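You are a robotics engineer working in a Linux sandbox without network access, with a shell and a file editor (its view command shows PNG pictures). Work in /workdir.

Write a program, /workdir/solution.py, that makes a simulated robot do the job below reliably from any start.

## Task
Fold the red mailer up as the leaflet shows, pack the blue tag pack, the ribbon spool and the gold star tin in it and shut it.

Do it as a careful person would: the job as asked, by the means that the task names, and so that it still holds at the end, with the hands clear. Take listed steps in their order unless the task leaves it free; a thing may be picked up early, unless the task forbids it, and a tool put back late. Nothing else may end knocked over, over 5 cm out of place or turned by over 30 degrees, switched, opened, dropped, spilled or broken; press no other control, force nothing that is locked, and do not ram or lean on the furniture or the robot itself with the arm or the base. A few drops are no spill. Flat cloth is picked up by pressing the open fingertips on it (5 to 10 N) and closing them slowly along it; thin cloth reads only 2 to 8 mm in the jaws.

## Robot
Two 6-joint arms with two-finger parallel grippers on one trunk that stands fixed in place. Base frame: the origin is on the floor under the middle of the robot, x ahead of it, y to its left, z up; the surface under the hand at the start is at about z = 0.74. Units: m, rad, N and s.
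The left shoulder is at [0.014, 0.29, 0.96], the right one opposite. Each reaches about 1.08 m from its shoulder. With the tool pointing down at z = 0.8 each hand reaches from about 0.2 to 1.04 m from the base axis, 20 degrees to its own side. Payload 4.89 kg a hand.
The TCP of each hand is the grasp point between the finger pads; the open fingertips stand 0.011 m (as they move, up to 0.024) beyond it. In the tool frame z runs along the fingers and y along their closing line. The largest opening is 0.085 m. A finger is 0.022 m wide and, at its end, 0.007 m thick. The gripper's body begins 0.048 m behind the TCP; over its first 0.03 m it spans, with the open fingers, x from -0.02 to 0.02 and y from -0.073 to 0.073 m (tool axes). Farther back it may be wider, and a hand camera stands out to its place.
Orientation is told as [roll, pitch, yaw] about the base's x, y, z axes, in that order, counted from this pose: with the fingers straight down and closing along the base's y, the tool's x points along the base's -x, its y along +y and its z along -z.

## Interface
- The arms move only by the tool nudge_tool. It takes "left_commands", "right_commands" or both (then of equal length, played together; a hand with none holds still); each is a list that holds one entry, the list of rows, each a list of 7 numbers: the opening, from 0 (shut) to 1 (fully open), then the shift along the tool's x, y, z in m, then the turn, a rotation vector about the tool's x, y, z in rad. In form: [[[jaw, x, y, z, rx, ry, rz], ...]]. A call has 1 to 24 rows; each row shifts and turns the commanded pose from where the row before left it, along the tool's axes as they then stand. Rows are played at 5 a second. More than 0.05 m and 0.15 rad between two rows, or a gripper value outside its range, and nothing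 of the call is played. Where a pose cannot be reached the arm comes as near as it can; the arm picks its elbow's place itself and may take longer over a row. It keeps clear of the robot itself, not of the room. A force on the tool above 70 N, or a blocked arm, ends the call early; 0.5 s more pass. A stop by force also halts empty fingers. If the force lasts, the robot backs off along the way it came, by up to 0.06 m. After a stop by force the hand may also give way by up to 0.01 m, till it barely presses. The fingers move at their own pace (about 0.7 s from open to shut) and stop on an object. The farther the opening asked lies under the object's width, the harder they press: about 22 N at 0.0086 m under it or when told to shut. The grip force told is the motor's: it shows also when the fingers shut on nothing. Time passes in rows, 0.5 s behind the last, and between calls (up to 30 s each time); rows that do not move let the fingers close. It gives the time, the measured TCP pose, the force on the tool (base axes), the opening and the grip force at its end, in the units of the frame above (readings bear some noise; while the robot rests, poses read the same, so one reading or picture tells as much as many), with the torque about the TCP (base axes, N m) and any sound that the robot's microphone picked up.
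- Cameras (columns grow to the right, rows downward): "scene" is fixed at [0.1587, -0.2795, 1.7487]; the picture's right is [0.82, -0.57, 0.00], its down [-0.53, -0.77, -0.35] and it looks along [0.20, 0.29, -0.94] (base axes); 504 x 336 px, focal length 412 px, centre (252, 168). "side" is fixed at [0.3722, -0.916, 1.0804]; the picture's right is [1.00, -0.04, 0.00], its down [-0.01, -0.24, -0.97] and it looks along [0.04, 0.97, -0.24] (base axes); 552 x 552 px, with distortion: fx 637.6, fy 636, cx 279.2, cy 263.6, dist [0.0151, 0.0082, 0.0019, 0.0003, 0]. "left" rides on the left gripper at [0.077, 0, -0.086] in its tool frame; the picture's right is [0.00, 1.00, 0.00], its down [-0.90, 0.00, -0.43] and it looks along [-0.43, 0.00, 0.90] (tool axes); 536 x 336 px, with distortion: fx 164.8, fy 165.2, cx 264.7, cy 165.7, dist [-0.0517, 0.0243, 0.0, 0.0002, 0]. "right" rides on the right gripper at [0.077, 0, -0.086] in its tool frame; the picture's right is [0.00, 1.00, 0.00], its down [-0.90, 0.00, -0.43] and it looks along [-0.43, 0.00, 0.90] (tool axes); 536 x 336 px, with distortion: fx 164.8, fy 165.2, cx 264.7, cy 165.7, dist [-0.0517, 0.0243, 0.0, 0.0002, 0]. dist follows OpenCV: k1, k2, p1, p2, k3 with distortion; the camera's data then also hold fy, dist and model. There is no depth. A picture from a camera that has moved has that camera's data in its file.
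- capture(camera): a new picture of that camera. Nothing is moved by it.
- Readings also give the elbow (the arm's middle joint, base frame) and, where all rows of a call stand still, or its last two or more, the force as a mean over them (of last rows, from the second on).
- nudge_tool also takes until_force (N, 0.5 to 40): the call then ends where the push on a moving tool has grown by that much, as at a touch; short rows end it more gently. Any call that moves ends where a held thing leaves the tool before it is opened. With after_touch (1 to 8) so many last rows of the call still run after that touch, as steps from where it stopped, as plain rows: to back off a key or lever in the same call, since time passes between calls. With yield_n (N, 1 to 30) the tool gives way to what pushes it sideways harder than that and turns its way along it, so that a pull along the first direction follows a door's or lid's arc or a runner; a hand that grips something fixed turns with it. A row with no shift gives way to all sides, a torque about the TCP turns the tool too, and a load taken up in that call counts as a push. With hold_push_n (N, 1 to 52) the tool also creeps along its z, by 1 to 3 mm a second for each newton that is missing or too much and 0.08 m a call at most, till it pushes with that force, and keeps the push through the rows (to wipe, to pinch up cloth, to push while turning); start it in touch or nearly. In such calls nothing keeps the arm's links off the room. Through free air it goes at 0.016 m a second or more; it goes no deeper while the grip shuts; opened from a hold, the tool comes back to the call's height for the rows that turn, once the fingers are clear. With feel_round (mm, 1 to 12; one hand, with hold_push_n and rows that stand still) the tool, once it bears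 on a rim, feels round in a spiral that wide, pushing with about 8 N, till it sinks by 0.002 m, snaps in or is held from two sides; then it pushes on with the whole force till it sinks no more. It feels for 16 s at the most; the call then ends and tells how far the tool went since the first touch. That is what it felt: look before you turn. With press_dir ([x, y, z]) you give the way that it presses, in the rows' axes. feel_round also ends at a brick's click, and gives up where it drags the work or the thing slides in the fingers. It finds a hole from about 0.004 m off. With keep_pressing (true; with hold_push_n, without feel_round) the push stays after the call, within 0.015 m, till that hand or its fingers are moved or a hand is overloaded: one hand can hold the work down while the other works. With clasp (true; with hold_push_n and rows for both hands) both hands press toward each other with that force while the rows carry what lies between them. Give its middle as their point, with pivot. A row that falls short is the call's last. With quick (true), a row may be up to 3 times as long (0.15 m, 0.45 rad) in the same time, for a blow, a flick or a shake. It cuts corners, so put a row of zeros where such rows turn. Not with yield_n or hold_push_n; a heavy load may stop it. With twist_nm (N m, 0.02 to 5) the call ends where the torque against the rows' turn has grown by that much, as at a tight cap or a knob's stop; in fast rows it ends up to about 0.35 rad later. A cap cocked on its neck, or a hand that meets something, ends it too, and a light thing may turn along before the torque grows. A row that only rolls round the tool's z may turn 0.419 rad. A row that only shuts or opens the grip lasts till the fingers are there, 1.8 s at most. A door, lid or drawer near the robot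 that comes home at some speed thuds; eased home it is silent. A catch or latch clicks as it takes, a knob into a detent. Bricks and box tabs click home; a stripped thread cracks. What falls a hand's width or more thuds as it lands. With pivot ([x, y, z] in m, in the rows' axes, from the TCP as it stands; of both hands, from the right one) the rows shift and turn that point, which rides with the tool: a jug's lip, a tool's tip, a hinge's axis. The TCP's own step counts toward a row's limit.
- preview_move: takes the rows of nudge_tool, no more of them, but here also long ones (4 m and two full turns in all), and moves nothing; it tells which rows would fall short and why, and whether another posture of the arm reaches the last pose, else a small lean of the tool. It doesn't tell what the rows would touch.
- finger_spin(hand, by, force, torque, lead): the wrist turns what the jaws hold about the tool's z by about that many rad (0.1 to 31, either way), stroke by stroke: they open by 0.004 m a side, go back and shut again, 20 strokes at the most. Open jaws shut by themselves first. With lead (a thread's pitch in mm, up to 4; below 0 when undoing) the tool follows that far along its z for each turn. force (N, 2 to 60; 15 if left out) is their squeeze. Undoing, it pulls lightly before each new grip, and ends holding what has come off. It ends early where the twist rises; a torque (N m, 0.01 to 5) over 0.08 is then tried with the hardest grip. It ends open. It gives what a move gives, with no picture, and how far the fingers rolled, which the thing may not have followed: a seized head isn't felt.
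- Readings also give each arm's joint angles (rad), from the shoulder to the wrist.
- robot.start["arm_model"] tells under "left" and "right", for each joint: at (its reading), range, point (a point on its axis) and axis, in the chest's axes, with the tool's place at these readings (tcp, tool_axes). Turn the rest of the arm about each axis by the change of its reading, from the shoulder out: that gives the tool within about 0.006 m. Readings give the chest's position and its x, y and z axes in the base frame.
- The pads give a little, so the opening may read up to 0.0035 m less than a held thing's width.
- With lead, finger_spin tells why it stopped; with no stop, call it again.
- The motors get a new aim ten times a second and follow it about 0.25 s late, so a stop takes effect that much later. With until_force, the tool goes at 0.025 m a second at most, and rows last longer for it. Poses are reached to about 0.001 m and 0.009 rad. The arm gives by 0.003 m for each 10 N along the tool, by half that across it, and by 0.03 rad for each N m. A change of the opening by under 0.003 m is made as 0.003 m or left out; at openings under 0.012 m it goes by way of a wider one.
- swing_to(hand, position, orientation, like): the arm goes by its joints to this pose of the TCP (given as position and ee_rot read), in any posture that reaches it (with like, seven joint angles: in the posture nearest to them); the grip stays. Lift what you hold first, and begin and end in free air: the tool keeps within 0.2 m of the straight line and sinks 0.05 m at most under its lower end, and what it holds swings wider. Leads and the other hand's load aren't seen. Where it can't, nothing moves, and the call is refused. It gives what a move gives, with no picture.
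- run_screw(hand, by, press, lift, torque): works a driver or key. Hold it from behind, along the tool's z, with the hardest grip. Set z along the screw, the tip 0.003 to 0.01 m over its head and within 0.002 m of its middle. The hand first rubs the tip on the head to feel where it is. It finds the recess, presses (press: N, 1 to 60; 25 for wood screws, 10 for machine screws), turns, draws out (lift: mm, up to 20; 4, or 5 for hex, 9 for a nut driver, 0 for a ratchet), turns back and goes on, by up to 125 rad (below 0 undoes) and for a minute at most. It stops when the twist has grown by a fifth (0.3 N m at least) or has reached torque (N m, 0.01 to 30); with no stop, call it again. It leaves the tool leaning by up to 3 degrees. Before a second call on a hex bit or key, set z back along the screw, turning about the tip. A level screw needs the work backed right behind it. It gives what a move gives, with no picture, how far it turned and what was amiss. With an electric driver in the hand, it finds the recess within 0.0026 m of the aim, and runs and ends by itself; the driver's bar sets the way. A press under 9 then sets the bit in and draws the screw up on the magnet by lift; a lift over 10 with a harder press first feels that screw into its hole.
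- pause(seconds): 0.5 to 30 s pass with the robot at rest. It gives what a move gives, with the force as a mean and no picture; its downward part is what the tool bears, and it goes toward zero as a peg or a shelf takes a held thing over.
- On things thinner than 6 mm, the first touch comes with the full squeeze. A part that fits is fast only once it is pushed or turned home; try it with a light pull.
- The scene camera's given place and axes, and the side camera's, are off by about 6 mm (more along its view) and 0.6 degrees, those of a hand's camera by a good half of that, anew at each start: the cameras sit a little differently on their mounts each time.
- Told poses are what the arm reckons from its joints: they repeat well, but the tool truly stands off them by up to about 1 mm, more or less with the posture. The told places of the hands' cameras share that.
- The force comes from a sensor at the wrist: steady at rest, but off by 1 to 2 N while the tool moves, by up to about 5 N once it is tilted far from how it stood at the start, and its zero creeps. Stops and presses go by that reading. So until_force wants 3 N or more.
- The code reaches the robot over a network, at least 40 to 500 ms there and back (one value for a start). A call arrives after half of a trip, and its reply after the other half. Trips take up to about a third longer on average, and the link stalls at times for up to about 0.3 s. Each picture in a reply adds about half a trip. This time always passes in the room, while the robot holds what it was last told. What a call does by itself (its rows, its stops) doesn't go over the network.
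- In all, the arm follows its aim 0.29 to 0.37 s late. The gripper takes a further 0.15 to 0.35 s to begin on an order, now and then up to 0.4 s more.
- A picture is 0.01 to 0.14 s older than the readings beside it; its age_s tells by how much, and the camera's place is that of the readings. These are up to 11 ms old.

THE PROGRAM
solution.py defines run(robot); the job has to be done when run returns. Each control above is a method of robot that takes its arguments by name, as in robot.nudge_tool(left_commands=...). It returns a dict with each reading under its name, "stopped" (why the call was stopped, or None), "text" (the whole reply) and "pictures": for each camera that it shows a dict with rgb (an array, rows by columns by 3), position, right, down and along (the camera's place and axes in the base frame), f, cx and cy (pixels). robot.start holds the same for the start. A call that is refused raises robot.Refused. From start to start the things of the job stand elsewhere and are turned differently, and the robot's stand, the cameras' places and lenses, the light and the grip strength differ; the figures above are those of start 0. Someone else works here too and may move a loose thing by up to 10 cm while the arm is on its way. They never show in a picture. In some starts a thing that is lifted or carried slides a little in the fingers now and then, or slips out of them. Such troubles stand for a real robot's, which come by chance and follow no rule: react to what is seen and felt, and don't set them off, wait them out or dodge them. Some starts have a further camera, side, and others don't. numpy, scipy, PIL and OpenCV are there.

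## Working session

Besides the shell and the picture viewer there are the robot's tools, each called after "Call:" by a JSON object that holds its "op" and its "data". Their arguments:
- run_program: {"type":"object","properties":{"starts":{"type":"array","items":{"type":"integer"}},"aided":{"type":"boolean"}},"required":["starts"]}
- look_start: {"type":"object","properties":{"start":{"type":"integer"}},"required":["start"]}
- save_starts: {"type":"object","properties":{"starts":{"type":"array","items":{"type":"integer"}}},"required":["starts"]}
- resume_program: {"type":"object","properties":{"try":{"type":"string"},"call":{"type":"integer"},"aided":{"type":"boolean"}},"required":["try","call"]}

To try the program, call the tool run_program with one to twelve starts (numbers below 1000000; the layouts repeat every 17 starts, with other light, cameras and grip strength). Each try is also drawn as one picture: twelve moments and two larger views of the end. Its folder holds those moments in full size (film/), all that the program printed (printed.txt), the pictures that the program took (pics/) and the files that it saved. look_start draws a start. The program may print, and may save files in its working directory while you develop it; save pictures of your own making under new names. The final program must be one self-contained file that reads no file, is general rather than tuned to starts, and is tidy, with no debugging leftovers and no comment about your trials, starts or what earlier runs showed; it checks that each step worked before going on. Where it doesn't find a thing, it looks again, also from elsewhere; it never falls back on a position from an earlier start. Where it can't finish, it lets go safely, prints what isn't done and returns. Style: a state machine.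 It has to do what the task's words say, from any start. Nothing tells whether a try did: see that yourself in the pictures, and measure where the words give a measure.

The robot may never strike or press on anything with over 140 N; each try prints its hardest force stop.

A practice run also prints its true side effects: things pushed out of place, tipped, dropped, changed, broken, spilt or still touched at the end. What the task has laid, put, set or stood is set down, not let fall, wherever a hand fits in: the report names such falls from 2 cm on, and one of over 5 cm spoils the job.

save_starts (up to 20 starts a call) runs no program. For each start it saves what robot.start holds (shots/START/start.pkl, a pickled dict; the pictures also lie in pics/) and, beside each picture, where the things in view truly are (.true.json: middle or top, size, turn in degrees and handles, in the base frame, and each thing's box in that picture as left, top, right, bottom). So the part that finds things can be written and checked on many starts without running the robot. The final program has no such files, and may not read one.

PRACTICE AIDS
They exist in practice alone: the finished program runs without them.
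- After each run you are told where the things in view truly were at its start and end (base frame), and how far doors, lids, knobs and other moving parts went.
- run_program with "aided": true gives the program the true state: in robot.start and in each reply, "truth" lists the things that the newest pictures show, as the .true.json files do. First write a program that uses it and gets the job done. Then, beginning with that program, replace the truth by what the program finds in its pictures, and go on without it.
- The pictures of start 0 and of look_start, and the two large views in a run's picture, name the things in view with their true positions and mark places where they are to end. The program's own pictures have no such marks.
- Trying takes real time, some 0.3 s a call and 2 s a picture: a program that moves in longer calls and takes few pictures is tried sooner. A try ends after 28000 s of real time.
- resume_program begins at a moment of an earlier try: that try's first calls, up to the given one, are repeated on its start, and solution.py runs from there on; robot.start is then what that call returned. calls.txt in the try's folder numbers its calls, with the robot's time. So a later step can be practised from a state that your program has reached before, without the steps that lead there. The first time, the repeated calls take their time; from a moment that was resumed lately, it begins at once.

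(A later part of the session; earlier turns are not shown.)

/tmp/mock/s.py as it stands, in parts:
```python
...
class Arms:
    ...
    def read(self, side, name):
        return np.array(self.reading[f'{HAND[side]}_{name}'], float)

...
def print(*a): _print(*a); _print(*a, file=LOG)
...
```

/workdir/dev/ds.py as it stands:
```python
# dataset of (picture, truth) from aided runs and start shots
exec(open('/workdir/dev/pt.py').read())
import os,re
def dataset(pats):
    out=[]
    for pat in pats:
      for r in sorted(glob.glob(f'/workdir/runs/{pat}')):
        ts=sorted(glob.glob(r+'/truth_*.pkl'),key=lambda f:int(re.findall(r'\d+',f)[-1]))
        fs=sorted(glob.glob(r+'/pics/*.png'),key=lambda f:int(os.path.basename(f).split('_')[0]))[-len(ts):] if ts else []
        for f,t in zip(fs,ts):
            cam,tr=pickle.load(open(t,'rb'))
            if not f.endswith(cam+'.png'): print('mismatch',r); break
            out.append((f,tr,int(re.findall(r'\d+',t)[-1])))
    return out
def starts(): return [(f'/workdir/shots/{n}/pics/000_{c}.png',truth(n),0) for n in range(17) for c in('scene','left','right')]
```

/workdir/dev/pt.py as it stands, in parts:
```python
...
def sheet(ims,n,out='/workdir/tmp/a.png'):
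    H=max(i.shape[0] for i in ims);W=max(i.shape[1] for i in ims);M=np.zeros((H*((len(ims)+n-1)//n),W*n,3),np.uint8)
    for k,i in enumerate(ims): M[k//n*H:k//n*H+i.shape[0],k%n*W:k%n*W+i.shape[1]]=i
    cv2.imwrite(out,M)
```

```bash
cd /workdir && grep -n -A60 "=== ('inspect'" runs/048_start205/log.txt | cut -c1-260 | head -50; ls runs/048_start205/pics | tail -20; for s in 204 207 212 218 206 216 219 220; do echo $s; grep -A14 "=== ('inspect'" runs/048_start$s/log.txt | grep saw | head -1; done
```

```text
392:=== ('inspect',) after call 376
393-#377 unpin:868 t709 l(-96.3,-13.3,89.5) 
394-#378 park:849 t713 l(-169.9,-49.2,200.1) 
395-#379 park:849 t716 r(169.7,-48.6,199.9) F(-1,-1,-2) 
396-#380 inspect:1561 t722 l(-169.9,-49.1,200.0) r(169.6,-48.8,199.8) 
397-   saw x=612(+0.8) y=137(+0.1) yaw=-88(+0.5) B=92(+0.6) tk=89(+0.8) F=88(-1.5) Lw=90(-4.9) lid=84(-7.5) Rw=90(-6.0) agree 0.94
398-shut lid
399-=== ('shut_lid',) after call 383
400-   saw x=612(+0.8) y=137(+0.0) yaw=-88(+0.5) B=92(+0.6) tk=90(+1.2) F=88(-1.4) Lw=84(-10.4) lid=83(-8.4) Rw=88(-8.3) agree 0.93
401-#387 hold:896 t727 l(-130.0,-29.5,124.9) 
402-#388 pin:854 t729 l(-97.2,-15.3,79.5) 
403-#389 pin:855 t730 l(-97.1,-15.5,72.1) F(1,-8,32) 
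404-   saw x=612(+0.6) y=138(+0.6) yaw=-88(+0.5) B=92(+0.5) tk=90(+1.4) F=88(-1.4) Lw=55(-39.5) lid=82(-8.9) Rw=88(-8.3) agree 0.94
405-#392 shut_lid:1538 t736 r(10.6,-113.3,144.8) F(2,-1,-2) w54.0 
406-#393 shut_lid:1538 t738 r(9.8,-113.3,134.6) F(1,-0,-3) w54.0 stopped in row 2 (right hand): the arm was blocked (forearm on something outside); the commanded pose is now the measured one 
407-  setback: stopped in row 2 (right hand): the arm was blocked (forearm on something outside); the commanded pose is now the measured one
408-#394 withdraw:988 t739 r(9.5,-113.5,135.6) F(1,-1,-3) w70.0 
409-#395 withdraw:991 t741 r(25.7,-154.4,150.6) F(0,0,-3) w70.0 
410-#396 park:849 t746 r(169.4,-50.6,200.3) F(-0,-1,-2) 
411-#397 unpin:868 t747 l(-96.7,-14.4,103.9) 
412-#398 park:849 t750 l(-169.8,-49.6,200.1) 
413-shut lid
414-=== ('shut_lid',) after call 398
415-   saw x=612(+1.3) y=137(+0.7) yaw=-88(+0.4) B=92(+0.5) tk=89(+0.6) F=88(-1.6) Lw=57(-38.1) lid=84(-7.0) Rw=73(-23.4) agree 0.91
416-#402 hold:896 t755 l(-130.2,-29.6,124.3) 
417-#403 pin:854 t756 l(-97.0,-14.7,80.3) 
418-#404 pin:855 t758 l(-97.0,-14.9,72.3) F(-0,-9,32) 
419-   saw x=612(+1.0) y=137(+0.9) yaw=-88(+0.4) B=91(+0.2) tk=88(-0.5) F=88(-1.2) Lw=66(-28.5) lid=87(-4.1) Rw=74(-22.5) agree 0.95
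420-#407 shut_lid:1538 t764 r(11.5,-114.3,170.4) F(0,-1,-3) w54.5 >> pack(-41,4,11)
421-#408 shut_lid:1538 t766 r(12.1,-114.6,169.1) F(1,-1,-4) w54.5 stopped in row 3 (right hand): the arm was blocked (forearm on something outside); the commanded pose is now the measured one >> tin(20,-25,11)
422-  setback: stopped in row 3 (right hand): the arm was blocked (forearm on something outside); the commanded pose is now the measured one
423-#409 withdraw:988 t768 r(12.5,-114.3,169.1) F(1,-1,-4) w70.4 >> spool(19,30,11)
424-#410 withdraw:991 t769 r(27.6,-157.0,181.1) F(0,0,-3) w70.4 
425-#411 park:849 t774 r(170.1,-49.9,200.3) 
426-#412 unpin:868 t776 l(-96.6,-15.0,89.0) 
427-#413 park:849 t779 l(-170.1,-49.7,200.2) 
428-shut lid
429-=== ('shut_lid',) after call 413
430-   saw x=613(+0.9) y=135(-0.1) yaw=-88(+0.5) B=91(+0.4) tk=89(+0.4) F=88(-1.8) Lw=72(-22.6) lid=84(-7.0) Rw=73(-23.6) agree 0.93
431-#417 hold:896 t783 l(-129.9,-29.3,125.0) 
432-#418 pin:854 t785 l(-97.0,-15.5,79.6) 
433-#419 pin:855 t787 l(-97.1,-15.4,72.4) F(1,-8,32) 
434-   saw x=612(+0.5) y=135(+0.4) yaw=-88(+0.4) B=91(+0.2) tk=88(-0.0) F=88(-1.5) Lw=64(-30.5) lid=86(-5.3) Rw=73(-23.3) agree 0.95
435-#422 shut_lid:1538 t793 r(10.1,-113.0,172.7) F(1,-0,-2) w54.5 
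436-#423 shut_lid:1538 t794 r(10.1,-112.4,152.7) F(1,-0,-4) w54.5 stopped in row 3 (right hand): the arm was blocked (forearm on something outside); the commanded pose is now the measured one >> y=134
437-  setback: stopped in row 3 (right hand): the arm was blocked (forearm on something outside); the commanded pose is now the measured one
438-#424 withdraw:988 t796 r(9.8,-112.4,152.7) F(0,-0,-2) w70.4 
439-#425 withdraw:991 t797 r(25.5,-154.1,165.5) F(0,-1,-3) w70.4 
440-#426 park:849 t802 r(170.0,-50.1,199.8) >> pack(-40,4,11)
441-#427 unpin:868 t804 l(-96.4,-14.3,103.4) 
455_scene.json
455_scene.png
456_left.json
456_left.png
457_right.json
457_right.png
461_left.json
461_left.png
462_right.json
462_right.png
470_scene.json
470_scene.png
471_left.json
471_left.png
472_right.json
472_right.png
476_left.json
476_left.png
477_right.json
477_right.png
204
   saw x=543(+0.2) y=79(-0.9) yaw=-94(+0.1) B=91(+0.5) tk=84(-4.5) F=88(-1.7) Lw=96(-0.2) lid=94(+3.0) Rw=103(+6.0) agree 0.92
207
   saw x=630(+1.0) y=84(-0.1) yaw=-84(-0.6) B=91(+0.5) tk=86(-2.7) F=88(-1.3) Lw=100(+3.4) lid=91(+0.2) Rw=101(+3.0) agree 0.93
212
   saw x=550(-0.0) y=155(-0.3) yaw=-78(+0.1) B=91(+0.3) tk=87(-1.2) F=90(+0.3) Lw=96(+0.9) lid=89(-2.6) Rw=94(-0.8) agree 0.95
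218
   saw x=616(-0.9) y=245(+1.5) yaw=-88(+0.1) B=91(+0.2) tk=85(-3.9) F=88(-1.1) Lw=96(+0.9) lid=93(+1.8) Rw=95(-1.1) agree 0.93
206
   saw x=537(+1.5) y=176(+0.1) yaw=-99(+0.1) B=91(+0.2) tk=89(+0.4) F=88(-1.4) Lw=94(-2.1) lid=84(-6.9) Rw=104(+7.9) agree 0.93
216
   saw x=581(+0.5) y=138(-0.2) yaw=-94(-0.3) B=91(+0.5) tk=89(+0.8) F=88(-1.5) Lw=90(-4.5) lid=84(-7.6) Rw=93(-2.8) agree 0.93
219
   saw x=610(+0.2) y=236(-0.5) yaw=-88(+0.1) B=92(+0.6) tk=89(+0.8) F=88(-1.6) Lw=90(-3.8) lid=84(-7.3) Rw=100(+4.3) agree 0.93
220
   saw x=704(-0.2) y=86(+0.1) yaw=-75(-0.5) B=91(+0.3) tk=89(+0.6) F=88(-1.2) Lw=73(-23.6) lid=84(-6.8) Rw=72(-22.7) agree 0.92
```

```bash
cd /workdir && grep -n -A200 "=== ('fold_wing', -1)" runs/048_start215/log.txt | grep -E "===|saw|setback" | cut -c1-260 | head -30
```

```text
293:=== ('fold_wing', -1) after call 280
299-   saw x=613(-1.5) y=97(+0.5) yaw=-88(+0.0) B=89(+0.1) tk=14(-1.2) F=89(-0.3) agree 0.95
305-   saw x=614(-1.3) y=98(+1.0) yaw=-88(-0.3) B=89(-0.6) tk=15(-0.3) F=88(-1.1) Lw=95(+0.8) agree 0.88
307-=== ('fold_wing', 1) after call 295
316-   saw x=613(-0.1) y=96(-1.4) yaw=-88(-0.1) B=89(+0.0) tk=14(-1.2) F=89(-1.0) Lw=95(+0.7) agree 0.92
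322-   saw x=613(+0.2) y=96(-1.3) yaw=-88(-0.0) B=89(-0.5) tk=15(-0.5) F=88(-1.5) Lw=95(+0.6) Rw=37(-59.0) agree 0.87
323-  setback: the wing stands too wide
329-=== ('fold_wing', 1) after call 317
334-   saw x=609(+0.2) y=95(-1.2) yaw=-88(-0.0) B=89(-0.1) tk=14(-1.4) F=89(-0.7) Lw=95(+0.6) Rw=38(-58.0) agree 0.91
340-   saw x=610(-0.3) y=96(-0.0) yaw=-88(+0.2) B=89(-0.5) tk=15(-0.4) F=88(-1.6) Lw=95(+0.3) Rw=37(-61.1) agree 0.86
341-  setback: the wing stands too wide
347-=== ('fold_wing', 1) after call 335
352-   saw x=605(-0.1) y=96(+1.1) yaw=-88(-0.2) B=89(-0.4) tk=14(-1.8) F=89(-0.7) Lw=95(+0.7) Rw=38(-60.0) agree 0.89
358-   saw x=606(+0.0) y=94(-1.0) yaw=-88(+0.3) B=89(-0.5) tk=15(-0.2) F=88(-1.4) Lw=95(+0.5) Rw=37(-61.8) agree 0.87
359-  setback: the wing stands too wide
365-=== ('fold_wing', 1) after call 353
371-   saw x=600(-0.8) y=93(-1.0) yaw=-88(+0.3) B=89(-0.5) tk=14(-1.7) F=89(-0.8) Lw=94(+0.3) Rw=38(-60.8) agree 0.90
377-   saw x=601(+0.2) y=94(+0.4) yaw=-88(+0.4) B=88(-0.6) tk=15(-0.3) F=88(-1.6) Lw=94(+0.6) Rw=37(-61.8) agree 0.85
378-  setback: the wing stands too wide
384-=== ('fold_wing', 1) after call 371
389-   saw x=596(-0.3) y=93(-1.1) yaw=-88(+0.4) B=89(-0.4) tk=14(-1.4) F=89(-0.9) Lw=93(+0.6) Rw=38(-61.1) agree 0.92
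395-   saw x=597(-0.4) y=93(-1.4) yaw=-87(+0.6) B=89(-0.4) tk=15(-0.7) F=88(-1.8) Lw=93(+0.4) Rw=37(-62.3) agree 0.87
396-  setback: the wing stands too wide
```

```bash
cd /workdir && ls runs/048_start205/pics/*.png | tail -32 | head -12; ls runs/048_start205/truth_* | sed 's/.*truth_//' | sort -n | tail -30 | tr '\n' ' '; cat > /tmp/v.py <<'E'
exec(open('/workdir/dev/ds.py').read())
D=dataset(['048_start205']); ims=[cv2.imread(f) for f,t,n in D if 381<=n<=383]
D=dataset(['048_start215']); 
print([(os.path.basename(f),n) for f,t,n in D if 295<n<320])
ims+= [cv2.imread(f) for f,t,n in D if 308<=n<=311]
sheet(ims,3)
E
python3 /tmp/v.py
```

```text
runs/048_start205/pics/381_right.png
runs/048_start205/pics/388_scene.png
runs/048_start205/pics/389_left.png
runs/048_start205/pics/390_right.png
runs/048_start205/pics/398_left.png
runs/048_start205/pics/399_right.png
runs/048_start205/pics/406_scene.png
runs/048_start205/pics/407_left.png
runs/048_start205/pics/408_right.png
runs/048_start205/pics/422_scene.png
runs/048_start205/pics/423_left.png
runs/048_start205/pics/424_right.png
350.pkl 351.pkl 359.pkl 360.pkl 366.pkl 367.pkl 368.pkl 381.pkl 382.pkl 383.pkl 384.pkl 385.pkl 386.pkl 390.pkl 391.pkl 399.pkl 400.pkl 401.pkl 405.pkl 406.pkl 414.pkl 415.pkl 416.pkl 420.pkl 421.pkl 429.pkl 430.pkl 431.pkl 435.pkl 436.pkl [('343_left.png', 304), ('344_right.png', 305), ('351_scene.png', 311), ('352_left.png', 312), ('353_right.png', 313)]
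```

```bash
cd /workdir && cat > /tmp/v.py <<'E'
exec(open('/workdir/dev/ds.py').read())
D=dataset(['048_start205']); ims=[cv2.imread(f) for f,t,n in D if 381<=n<=383]
D=dataset(['048_start215']); 
ims+= [cv2.imread(f) for f,t,n in D if 311<=n<=313]
sheet(ims,3)
E
python3 /tmp/v.py
```

```text
(no output)
```

View /workdir/tmp/a.png

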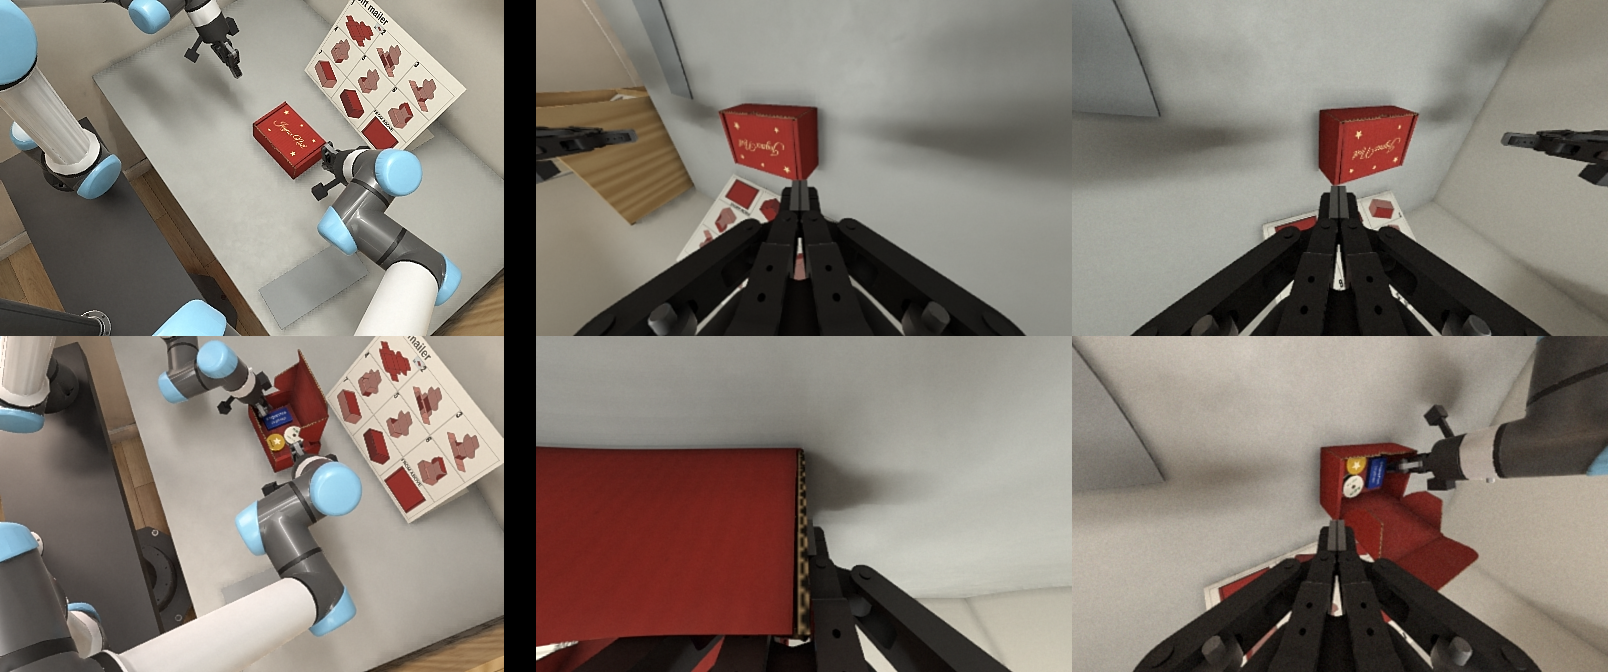

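```bash
cd /workdir && awk '/=== \(.raise_side., -1\)/,/=== \(.raise_side., 1\)/' runs/048_start220/log.txt | cut -c1-220; echo; awk '/=== \(.roll_side., -1\)/,/=== \(.raise_side., 1\)/' runs/048_start219/log.txt | cut -c1-220; grep -c click runs/04[5-8]*/log.txt
```

```text
=== ('raise_side', -1) after call 184
#185 raise_side:1264 t328 l(-235.8,-19.7,99.4) w25.5 
#186 crease:933 t329 l(-237.8,-18.3,32.3) w25.5 
#187 touch_table:921 t332 l(-236.9,-18.3,0.1) F(-1,-1,3) w25.5 TOUCH >> x=703
#188 crease:941 t334 l(-230.2,-17.7,0.1) F(-15,0,2) w26.7 >> y=83
#189 crease:944 t336 l(-230.9,-17.5,5.6) F(-5,-1,1) w25.5 LEFT >> Lo=2
#190 crease:944 t339 l(-198.5,-17.8,60.6) F(-14,-2,17) w26.7 >> Lo=-0 Li=53 x=705 y=81
#191 crease:947 t341 l(-230.6,-18.2,41.1) w24.9 >> Li=23
#192 push_up:958 t344 l(-162.9,-17.7,52.4) w42.9 >> Lo=5 Lt=12 Li=56
#193 take_edge:964 t346 l(-177.9,-18.0,48.8) F(10,1,1) w3.3 >> Lo=8 Li=59 y=84
#194 raise_side:1268 t350 l(-99.3,-17.2,116.7) F(-2,0,9) w3.3 >> Lbe=88 Lo=84 Lt=-4 Li=11
#195 raise_side:1270 t353 l(-179.2,-18.0,138.3) w30.0 >> Lt=1 Li=29
#196 park:849 t355 l(-169.3,-50.2,199.7) >> Lbe=86
   saw x=704(-1.4) y=84(-0.3) yaw=-74(+0.0) B=84(+0.3) tk=31(+0.3) F=84(-0.0) Lbe=89(+2.5) Lfe=95(+6.2) Li=31(+2.1) Lo=41(-43.6) Rbe=110(+22.4) Rfe=93(+5.6) agree 0.78
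roll side left
=== ('roll_side', -1) after call 199
#200 roll_side:1285 t357 l(-226.0,0.2,66.1) w62.4 >> Lo=41
#201 roll_side:1286 t360 l(-118.1,0.1,61.9) F(-3,1,1) w62.4 >> Lbe=89 Lo=85
#202 roll_side:1288 t361 l(-79.4,0.3,85.1) F(-3,2,1) w62.4 >> Lo=90 Lt=6 Li=41
#203 roll_side:1290 t364 l(-75.3,20.2,59.8) F(0,0,3) w42.3 >> Lt=12 Li=107
#204 roll_side:1292 t367 l(-85.7,20.3,31.3) F(2,3,0) w18.3 LEFT >> Lt=43 Li=125
#205 roll_side:1292 t368 l(-86.2,20.4,30.8) F(4,3,2) w17.7 
#206 roll_side:1295 t370 l(-88.5,20.0,22.3) F(4,0,4) w13.5 >> Lt=52 Li=123
#207 roll_side:1298 t372 l(-88.9,19.7,17.5) F(5,1,14) w13.2 >> Lt=56 Li=120
#208 roll_side:1300 t374 l(-90.6,19.5,17.1) F(1,-3,15) w9.3 >> Lt=59
#209 roll_side:1301 t376 l(-90.5,19.5,16.8) F(-3,-6,46) w9.3 >> Lt=60
#210 roll_side:1302 t378 l(-88.1,19.4,13.5) F(1,-6,47) w17.1 !heard: click, click >> F=87 Lt=90 Li=90
#211 roll_side:1306 t380 l(-90.3,19.4,23.0) w30.0 >> B=88
#212 roll_side:1307 t381 l(-87.4,19.2,123.6) w30.0 
#213 park:849 t383 l(-169.7,-49.8,200.6) 
   saw x=704(-1.3) y=84(-0.0) yaw=-74(-0.0) B=88(+0.1) tk=33(+2.2) F=87(-0.5) Lbe=84(-5.9) Lfe=83(-6.5) Li=90(-0.4) Lo=90(+0.1) Lt=75(-13.5) Rbe=105(+17.5) Rfe=90(+2.0) agree 0.80
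raise side right
=== ('raise_side', 1) after call 216

=== ('roll_side', -1) after call 142
#143 roll_side:1285 t305 l(-225.6,0.5,66.1) w63.1 >> Lo=40
#144 roll_side:1286 t307 l(-119.1,-0.2,61.4) w63.1 >> Lo=85
#145 roll_side:1288 t310 l(-79.2,-0.0,84.9) F(-1,-2,0) w60.1 >> Lbe=90 Lo=90 Lt=6 Li=42
#146 roll_side:1290 t312 l(-76.1,19.8,60.5) w42.9 >> Lt=12 Li=106
#147 roll_side:1292 t315 l(-85.6,20.0,31.7) F(3,-2,1) w19.1 LEFT >> Lt=38 Li=128
#148 roll_side:1292 t316 l(-86.6,20.0,31.2) F(3,-1,3) w19.6 
#149 roll_side:1295 t318 l(-89.1,20.4,21.5) F(5,2,3) w14.3 >> Lt=50 Li=124
#150 roll_side:1298 t320 l(-89.9,19.8,17.2) F(4,-3,14) w13.6 >> Lt=56 Li=120
#151 roll_side:1300 t322 l(-91.0,19.7,16.4) F(1,-3,13) w9.2 >> Lt=62 Li=117
#152 roll_side:1301 t324 l(-91.1,19.8,14.7) F(1,-7,42) w9.7 >> Lt=77 Li=104
#153 roll_side:1302 t327 l(-90.2,19.0,12.4) F(1,-5,46) w16.5 !heard: click, click >> F=87 B=87 Lt=95 Li=85
#154 roll_side:1306 t328 l(-90.3,19.4,23.3) w30.4 
#155 roll_side:1307 t329 l(-90.3,19.1,122.8) w30.4 
#156 park:849 t332 l(-170.0,-50.5,200.2) 
   saw x=610(-0.7) y=231(-0.9) yaw=-88(-0.1) B=88(+0.1) tk=21(+3.0) F=87(-0.4) Lbe=83(-6.7) Lfe=83(-6.6) Li=90(+4.3) Lo=90(+0.6) Lt=79(-15.5) Rbe=99(+11.0) Rfe=87(-1.7) agree 0.79
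raise side right
=== ('raise_side', 1) after call 159
runs/045_start119/log.txt:2
runs/045_start121/log.txt:2
runs/045_start125/log.txt:2
runs/045_start132/log.txt:1
runs/046_start120/log.txt:2
runs/046_start122/log.txt:2
runs/046_start123/log.txt:2
runs/046_start126/log.txt:2
runs/046_start135/log.txt:0
runs/046_start149/log.txt:2
runs/047_start205/log.txt:2
runs/047_start208/log.txt:2
runs/047_start209/log.txt:2
runs/047_start212/log.txt:0
runs/047_start213/log.txt:2
runs/047_start214/log.txt:2
runs/047_start215/log.txt:0
runs/047_start220/log.txt:2
runs/048_start204/log.txt:2
runs/048_start205/log.txt:2
runs/048_start206/log.txt:2
runs/048_start207/log.txt:2
runs/048_start212/log.txt:2
runs/048_start215/log.txt:2
runs/048_start216/log.txt:2
runs/048_start218/log.txt:2
runs/048_start219/log.txt:2
runs/048_start220/log.txt:2
```

```bash
cd /workdir && awk '/=== \(.pack., .blue/,/=== \(.make_room/' runs/048_start206/log.txt | cut -c1-200 | head -90
```

```text
=== ('pack', 'blue tag pack') after call 198
#199 unpin:868 t404 l(-44.3,-11.0,25.0) 
#200 park:849 t407 l(-170.1,-49.7,200.6) 
   saw x=541(+1.6) y=173(-0.3) yaw=-99(-0.1) B=90(+0.5) tk=19(+1.1) F=87(-1.4) agree 0.92
#204 preview every row is in reach
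#205 look_for:1367 t410 r(368.6,-20.5,199.9) w85.1 
   fit blue err [-0.2  0.1  0. ] -0.5
#208 preview every row is in reach
#209 approach:1380 t417 r(364.0,8.7,72.2) w85.1 
   find blue score 0.41 err [2. 0.] ['right']
   fit blue err [1.9 0.2 0. ] -0.5
#211 pick:1455 t419 r(363.9,10.5,31.8) w57.9 >> pack(366,-21,16)
#212 pick:1456 t421 r(363.9,10.3,24.6) w57.9 TOUCH 
#213 pick:1459 t423 r(363.8,10.9,24.1) F(0,-1,5) w85.1 >> pack(366,-29,16)
  setback: a finger came down on something by the blue tag pack; spread it away
#214 withdraw:988 t425 r(363.8,10.9,24.1) F(0,-1,5) w85.1 
#215 withdraw:991 t427 r(359.8,10.2,76.8) w85.1 
#216 park:849 t430 r(170.4,-49.1,200.9) F(2,-1,-1) 
pack blue tag pack
=== ('pack', 'blue tag pack') after call 216
   saw x=540(+1.3) y=173(-0.1) yaw=-99(-0.1) B=90(+0.5) tk=19(+1.1) F=88(-1.3) agree 0.92
#220 find_packed:1330 t433 r(-0.8,-20.6,134.3) w84.8 
   find blue score 0.24 err [141. 227.] ['right']
   fit blue err [168.  218.3  -5. ] -29.5
#222 preview every row is in reach
#223 look_for:1367 t437 r(366.7,-19.5,201.3) w84.8 
   fit blue err [-0.4  0.5  0. ] 0.5
#226 preview every row is in reach
#227 approach:1380 t443 r(366.9,-28.9,71.7) w84.8 
   find blue score 0.39 err [5. 6.] ['right']
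   fit blue err [ 1.  -0.4  0. ] 0.0
#229 pick:1455 t445 r(366.2,-27.7,31.8) w57.9 
#230 pick:1456 t446 r(366.3,-27.8,24.6) w57.9 TOUCH 
#231 pick:1459 t449 r(366.0,-27.7,24.0) F(1,-0,6) w85.8 >> tin(376,-89,16)
  setback: a finger came down on something by the blue tag pack; spread it away
#232 withdraw:988 t450 r(366.0,-27.7,24.0) F(0,-0,6) w85.8 
#233 withdraw:991 t452 r(362.1,-28.2,77.1) w84.8 
#234 park:849 t456 r(169.3,-49.8,199.8) F(2,-1,-1) 
pack blue tag pack
=== ('pack', 'blue tag pack') after call 234
   saw x=540(+1.4) y=173(-0.2) yaw=-99(-0.1) B=90(+0.5) tk=19(+1.2) F=88(-1.4) agree 0.92
#238 find_packed:1330 t458 r(0.1,-20.8,133.6) w84.8 
   find blue score 0.25 err [141. 227.] ['right']
   fit blue err [167.  218.2  -5. ] -29.5
#240 preview every row is in reach
#241 look_for:1367 t462 r(372.4,-27.1,200.8) w84.8 
   fit blue err [-0.1  0.1  0. ] 0.5
#244 preview every row is in reach
#245 approach:1380 t468 r(366.4,-29.4,72.2) w84.8 
   find blue score 0.40 err [5. 5.] ['right']
   fit blue err [1.2 0.  0. ] 0.0
#247 pick:1455 t470 r(366.2,-27.0,32.1) w57.9 
#248 pick:1456 t472 r(365.6,-27.2,18.0) w57.9 TOUCH 
#249 pick:1459 t474 r(365.5,-26.8,17.5) F(1,0,6) w85.1 >> tin(376,-102,17 tilt3)
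  setback: a finger came down on something by the blue tag pack; spread it away
#250 withdraw:988 t476 r(365.4,-27.0,17.4) F(1,-0,6) w85.1 
#251 withdraw:991 t478 r(361.4,-27.2,70.3) w85.1 
#252 park:849 t481 r(169.2,-50.2,199.9) F(2,-1,-1) 
pack blue tag pack
=== ('pack', 'blue tag pack') after call 252
   saw x=540(+1.3) y=173(-0.3) yaw=-99(-0.1) B=90(+0.5) tk=19(+1.0) F=87(-1.4) agree 0.92
#256 find_packed:1330 t484 r(1.1,-21.5,133.7) w85.1 
   find blue score 0.23 err [139. 227.] ['right']
   fit blue err [167.7 216.2  -5. ] -31.0
#258 preview every row is in reach
#259 look_for:1367 t488 r(369.0,-27.7,199.3) w85.1 
   fit blue err [-0.4  0.1  0. ] 0.5
#262 preview every row is in reach
#263 approach:1380 t494 r(365.2,-29.7,72.4) w85.1 
   find blue score 0.39 err [5. 8.] ['right']
   fit blue err [ 1.  -0.1  0. ] 0.0
#265 pick:1455 t496 r(365.8,-27.5,31.7) w57.9 
#266 pick:1456 t498 r(365.4,-27.0,8.7) w57.9 TOUCH 
   fit blue err [ 1.  -0.1 -0.3] 0.0
#267 pick:1462 t499 r(365.8,-28.4,11.8) w57.9 
#268 pick:1463 t501 r(366.1,-28.4,12.5) w44.2 
#269 pick:1466 t503 r(366.4,-28.7,105.5) w44.2 >> pack(366,-29,109)
#270 set_down:1481 t508 r(-16.2,-5.3,107.9) w44.2 >> pack(-16,-5,112)
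#271 set_down:1483 t509 r(-15.4,2.1,30.3) w44.2 >> pack(-16,2,34)
#272 set_down:1485 t511 r(-16.2,4.4,7.1) w44.2 TOUCH >> x=540 pack(-16,4,11)
#273 set_down:1488 t513 r(-16.1,4.3,6.3) w51.2 
#274 set_down:1490 t515 r(-17.0,-4.6,107.3) w51.2 
#275 find_packed:1330 t516 r(0.5,-19.8,134.9) w85.1 
   find blue score 0.48 err [ 3. -0.] ['right']
   fit blue err [0.5 0.5 0. ] 0.0
make room
=== ('make_room',) after call 276
```

```bash
cd /workdir && awk '/=== \(.pack., .ribbon/,/=== \(.pack., .gold/' runs/048_start205/log.txt | cut -c1-330 | head -70; grep -E "room|table" runs/048_start205/log.txt | head -3
```

```text
=== ('pack', 'ribbon spool') after call 230
#231 park:849 t468 r(170.0,-49.7,200.4) 
   saw x=614(+1.1) y=135(+0.7) yaw=-88(+0.6) B=89(+0.2) tk=16(+0.0) F=88(-1.7) agree 0.93
#235 preview every row is in reach
#236 look_for:1367 t471 r(333.6,-179.9,200.0) w85.3 
   fit white err [0.9 0.1 0. ] 
#239 preview every row is in reach
#240 approach:1380 t475 r(333.9,-296.3,74.5) w85.3 
   find white score 0.44 err [3. 0.] ['right']
   fit white err [-0.2  0.8  0. ] 
#242 pick:1455 t477 r(332.6,-297.7,34.2) w67.2 
#243 pick:1456 t479 r(332.2,-297.7,19.7) w67.2 !right hand out of reach, approached as far as the arm can: row 5 (row 5: the arm would meet the robot's body; short by 0.004 m and 0.0 rad) 
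  setback: a pose is out of reach
#244 withdraw:988 t480 r(332.0,-298.1,19.6) w83.2 
#245 withdraw:991 t481 r(332.3,-300.5,29.6) w83.2 !right hand out of reach, approached as far as the arm can: row 1 (row 1: the arm would meet the robot's body; short by 0.003 m and 0.0 rad) 
  the right hand could not get clear: a pose is out of reach
pack ribbon spool
=== ('pack', 'ribbon spool') after call 245
#246 park:849 t485 r(169.7,-51.1,199.8) 
   saw x=614(+1.2) y=135(+0.9) yaw=-88(+0.6) B=89(+0.2) tk=16(-0.2) F=87(-1.8) agree 0.92
#250 find_packed:1330 t487 r(-0.4,-19.8,136.3) w84.8 
   find white score 0.16 err [368. 214.] ['right']
   fit white err [362.9 206.1  -5. ] 
#252 preview every row is in reach
#253 look_for:1367 t491 r(333.7,-179.7,199.0) w84.8 
   fit white err [0.8 0.2 0. ] 
#256 preview right hand would fall short: row 12 (row 12: the arm would meet the robot's body; short by 0.005 m and 0.0 rad; no clear posture reaches the last pose
#257 preview right hand would fall short: row 11, 12 (row 11: the arm would meet the robot's body; short by 0.03 m and 0.0 rad; no clear posture reaches the last p
#258 preview every row is in reach
#259 approach:1380 t496 r(334.7,-296.7,74.7) w84.8 
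   find white score 0.37 err [3. 0.] ['right']
   fit white err [0.2 1.  0. ] 
#261 pick:1455 t498 r(332.3,-298.0,34.7) w66.8 
#262 pick:1456 t500 r(332.2,-296.9,11.2) w67.2 TOUCH 
   fit white err [ 0.5  1.  -0.2] 
#263 pick:1462 t501 r(333.0,-297.4,14.1) w66.8 
#264 pick:1463 t504 r(332.4,-297.9,15.4) w53.6 
#265 pick:1466 t506 r(332.6,-297.7,106.8) w44.0 LEFT !heard: thud >> spool(331,-298,16)
  setback: stopped in row 6 (right hand): the held thing left the tool; the commanded pose is now the measured one
#266 put_back:974 t507 l(-170.7,-49.6,199.9) r(332.5,-297.7,106.7) w44.0 
#267 put_back:978 t509 r(333.0,-297.5,39.8) w44.0 
#268 put_back:980 t511 r(332.1,-297.3,27.4) w44.0 TOUCH 
#269 withdraw:988 t512 r(332.3,-297.1,27.1) w60.0 
#270 withdraw:991 t514 r(325.2,-309.3,79.8) w60.0 
#271 park:849 t517 r(170.5,-49.4,200.2) F(-0,-1,-2) 
pack ribbon spool
=== ('pack', 'ribbon spool') after call 271
   saw x=614(+1.1) y=135(+0.6) yaw=-88(+0.6) B=89(+0.2) tk=16(-0.2) F=87(-1.7) agree 0.93
#275 find_packed:1330 t520 r(0.7,-20.6,134.7) w85.3 
   find white score 0.13 err [368. 208.] ['right']
   fit white err [360.5 200.8  -5. ] 
#277 preview every row is in reach
#278 look_for:1367 t524 r(332.9,-180.7,199.2) w85.3 
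   fit white err [0.9 0.5 0. ] 
#281 preview every row is in reach
#282 approach:1380 t528 r(328.7,-296.9,74.5) w85.3 
   find white score 0.45 err [3. 0.] ['right']
   fit white err [0.1 0.5 0. ] 
#284 pick:1455 t530 r(329.0,-297.2,34.5) w67.2 
#285 pick:1456 t532 r(329.2,-296.9,11.2) w67.2 TOUCH 
   fit white err [ 0.4  0.5 -0.3] 
#286 pick:1462 t533 r(328.4,-297.7,14.5) w67.2 
#287 pick:1463 t535 r(328.6,-298.3,15.6) w54.0 
#288 pick:1466 t537 r(329.2,-297.8,107.4) w54.0 >> spool(329,-298,108)
#289 set_down:1481 t541 r(18.6,-3.8,110.3) w54.0 >> spool(19,-4,110 tilt1)
#290 set_down:1483 t543 r(17.3,21.8,33.2) w54.0 >> spool(17,22,33 tilt1)
#291 set_down:1485 t545 r(18.1,29.4,11.1) w54.0 TOUCH >> x=614 spool(18,30,11)
#292 set_down:1488 t547 r(18.0,28.7,9.5) w60.4 
#293 set_down:1490 t549 r(18.3,-4.4,109.8) w60.4 
#294 find_packed:1330 t551 r(0.1,-20.2,135.1) w85.3 
   table [ 240. -490.] 0
   room [array([362.3, 124.1, -61.6]), array([600., 130., -90.])]
#19 touch_table:921 t29 l(-15.5,314.6,2.3) w25.2 TOUCH 
```

```bash
cd /workdir && cat dev/mock2.py dev/mock3.py; sed -n 1,60p dev/kin.py
```

```text
# offline reach / arm-arm check of the state machine with perception replaced by truth
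import sys; sys.path.insert(0,'/workdir/dev')
from mock import *
import mock as M_
exec(open('/workdir/dev/pt.py').read().split('np.set_print')[0].replace('[0-2]*','*'))
exec('np.set_print'+open('/workdir/dev/pt.py').read().split('np.set_print')[1])
def expect(c,t): pass
class Mk(Mock):
    def nudge_tool(s,**kw):
        fr=sys._getframe(1); tag=[]
        while fr:
            if isinstance(fr.f_locals.get('self'),Bench) and fr.f_code.co_name not in('run','step'): tag.append(f'{fr.f_code.co_name}:{fr.f_lineno}')
            fr=fr.f_back
        s.tag=' '+'<'.join(tag[:1]+tag[1:][-1:]); return super().nudge_tool(**kw)
    def preview_move(s,**kw):
        h=list(kw)[0].split('_')[0]; p,R,q=s.p[h],s.R[h],s.q[h]; o='left' if h=='right' else 'right'; co=s.A[o].caps(s.q[o],s.j[o])
        for r in kw[h+'_commands'][0]:
            r=np.array(r); p=p+R@r[1:4]; R=R@Rot.from_rotvec(r[4:]).as_matrix(); q,e=s.A[h].ik(p,R,q); c=s.A[h].caps(q,r[0])
            if e>.002 or q[2]>2.74 or selfgap(c)[0]<10 or gap(c,co)[0]<0: return {'text':'would fall short'}
        return {'text':''}
class MJ(Job):
    def spot_goods(s,p): s.goods={g.name:s.eyes.find_good(p,g)[0] for g in GOODS.values()}; return GOODS
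    def find_packed(s,side,g): s.arms.glide(side, [Pose(vec(0, -20, 135), leaning(side, 0), OPEN)]); return (-47 if s.attempt else -16),4,0
    def pictures(s,cameras=('scene','left','right')): return [None]*len(cameras)
    def look(s,folds=None,cameras=0): s.adopt(dict(s.shape,**{k:v[1] for k,v in (folds or {}).items()}))
def one(n,shift=None,place=None):
    m=Mk(n); j=MJ(m); j.arms.picture=lambda c:None; e=j.eyes; d=m.d
    P=[load(f'/workdir/shots/{n}/pics/000_{c}.png') for c in('scene','left','right')]
    c=d['red mailer']; sh=flat_blank(c['centre'][0]*1e3,c['centre'][1]*1e3,c['yaw'])
    foot=lambda g:vec(*(vec(*d[g.name]['centre'][:2])*1e3+(shift if shift is not None and j.shape['front wall'] else 0)),8)
    e.find_table=lambda p:(turn(Z,TABLES[n][2])[:2,:2],vec(*TABLES[n][:2]))
    room=e.find_route(P,sh,e.find_table(P),[vec(*d[g]['centre'])*1e3 for g in GOODS],j.arms.shoulder(LEFT)) if place is None else place
    e.find_blank=lambda *a:sh; e.agreement=lambda *a:1; e.refine=lambda *a,**k:(sh,{'x':0}); e.find_route=lambda *a:list(room)
    e.find_good=lambda p,g,*a:(foot(g),1); e.fit_good=lambda p,g,*a:(foot(g),d[g.name]['yaw']+90)
    out=io.StringIO()
    with contextlib.redirect_stdout(out): j.run()
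    print(n,room[-1],f'calls {m.n} t {m.t:.0f}',[l for l in out.getvalue().split('\n') if 'setback' in l or 'Not done' in l][:2] or '')
    for l in m.log[:N]: print('    ',l)
    if len(m.log)>N: print('     +',len(m.log)-N)
N=int(os.environ.get('N',6))
if __name__=='__main__':
    from multiprocessing import Pool
    def f(n):
        o=io.StringIO()
        with contextlib.redirect_stdout(o): one(n)
        return o.getvalue()
    with Pool(2) as p: print(''.join(p.map(f,list(map(int,sys.argv[1:])) or range(17),1)),end='')
# mock with goods shifted: which hand picks, setbacks, room
import sys; sys.argv=sys.argv[:1]+sys.argv[1:]
src=open('/workdir/dev/mock2.py').read().split("if __name__")[0]; exec(src)
_p=Job.pick
def pk(s,g): r=_p(s,g); s.arms.robot.log+=[f'{g.colour} by LEFT']*(r==LEFT); return r
Job.pick=pk
from multiprocessing import Pool
def f(a):
    o=io.StringIO()
    with contextlib.redirect_stdout(o): print(a[1],end=' '); one(a[0],vec(*a[1]))
    return ''.join(l+'\n' for l in o.getvalue().split('\n') if l and not re.search('touch_table|fold_|raise_|set_wall|roll_|bend_|shut_',l))
with Pool(2) as p: print(''.join(p.map(f,[(int(n),s) for n in sys.argv[1:] for s in ((-60,-80),(60,-80))],1)),end='')
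import numpy as np, pickle
from scipy.spatial.transform import Rotation as Rot
def rod(a,t):
    K=np.array([[0,-a[2],a[1]],[a[2],0,-a[0]],[-a[1],a[0],0]]); return np.eye(3)+np.sin(t)*K+(1-np.cos(t))*K@K
class Arm:
    def __init__(s,start,h):
        m=start['arm_model'][h]; k=[0,1,3,4,5,6]; s.c=np.array(start['chest position'])
        s.q0=np.array(m['at'])[k]; s.lim=np.array(m['range'])[k]; s.P=np.array(m['point'])[k]+s.c
        s.A=np.array(m['axis'])[k]; s.A/=np.linalg.norm(s.A,axis=1)[:,None]; s.t=np.array(m['tcp'])+s.c; s.R=np.array(m['tool_axes']).T
    def fk(s,q):
        R=np.eye(3);o=np.zeros(3);P=[];A=[]
        for i in range(6):
            p=R@s.P[i]+o;a=R@s.A[i];P.append(p);A.append(a)
            r=rod(a,q[i]-s.q0[i]);R=r@R;o=r@(o-p)+p
        return R@s.t+o,R@s.R,np.array(P),np.array(A)
    def ik(s,p,R,q,n=30):
        q=q.copy()
        for _ in range(n):
            t,Rc,P,A=s.fk(q); e=np.r_[p-t,0.3*Rot.from_matrix(R@Rc.T).as_rotvec()]
            if np.abs(e).max()<2e-4: break
            J=np.r_[np.cross(A,t-P).T,0.3*A.T]
            d=J.T@np.linalg.solve(J@J.T+2e-4*np.eye(6),e); d*=min(1,0.4/np.abs(d).max())
            q=np.clip(q+d,s.lim[:,0],s.lim[:,1])
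        return q,np.abs(e).max()
    def caps(s,q,j=0):
        t,R,P,A=s.fk(q); z=R[:,2];x=R[:,0];y=R[:,1]
        S,E,W1,W2=P[1],P[2],P[3],P[4]; C=t-0.242*z; a=S-P[0]; a[2]=0; a/=np.linalg.norm(a)
        u=E+0.131*a-S;u/=np.linalg.norm(u); f=W1-E;f/=np.linalg.norm(f); w=C-W2;w/=np.linalg.norm(w); Z=np.array([0,0,1.])
        hw=0.045+0.011*j
        return {'sh':(P[0]-.25*Z,P[0]+.02*Z,.06),'uh':(S-.1*a,S+.02*a,.06),'ua':(S,S+.4*u,.05),'eh':(E+.02*a,E+.14*a,.055),'fa':(E+.01*f,E+.39*f,.038),
         'w1':(W1-.02*a,W1+.12*a,.04),'w2':(W2-.01*w,W2+.11*w,.04),'w3':(C-.02*z,C+.13*z,.04),'lk':(t-.062*z-hw*y,t-.062*z+hw*y,.02),
         'fa1':(t-.062*z-hw*y,t+.015*z-.045*j*y,.012),'fa2':(t-.062*z+hw*y,t+.015*z+.045*j*y,.012),'cam':(t-.1*z-.04*x,t-.1*z+.082*x,.02)}
def segd(a,b,c,d):
    """all pairs distances between segments a-b (n) and c-d (m)"""
    u=(b-a)[:,None];v=(d-c)[None];w=a[:,None]-c[None]
    A=(u*u).sum(-1);B=(u*v).sum(-1);C=(v*v).sum(-1);Dd=(u*w).sum(-1);E=(v*w).sum(-1)
    s=np.clip((B*E-C*Dd)/np.maximum(A*C-B*B,1e-12),0,1);t=np.clip((B*s+E)/C,0,1);s=np.clip((B*t-Dd)/A,0,1)
    return np.linalg.norm(w+s[...,None]*u-t[...,None]*v,axis=-1)
def gap(c1,c2,k1=None,k2=None):
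    k1=k1 or list(c1);k2=k2 or list(c2); f=lambda c,k,i:np.array([c[n][i] for n in k])
    d=segd(f(c1,k1,0),f(c1,k1,1),f(c2,k2,0),f(c2,k2,1))-f(c1,k1,2)[:,None]-f(c2,k2,2)[None]
    i,j=np.unravel_index(d.argmin(),d.shape); return d[i,j]*1000,k1[i]+'-'+k2[j]
def selfgap(c): return min(gap(c,c,['w1','w2','w3','lk','cam'],['sh','uh','ua']),gap(c,c,['fa'],['sh','uh']),gap(c,c,['lk','cam'],['fa','w1']))
```

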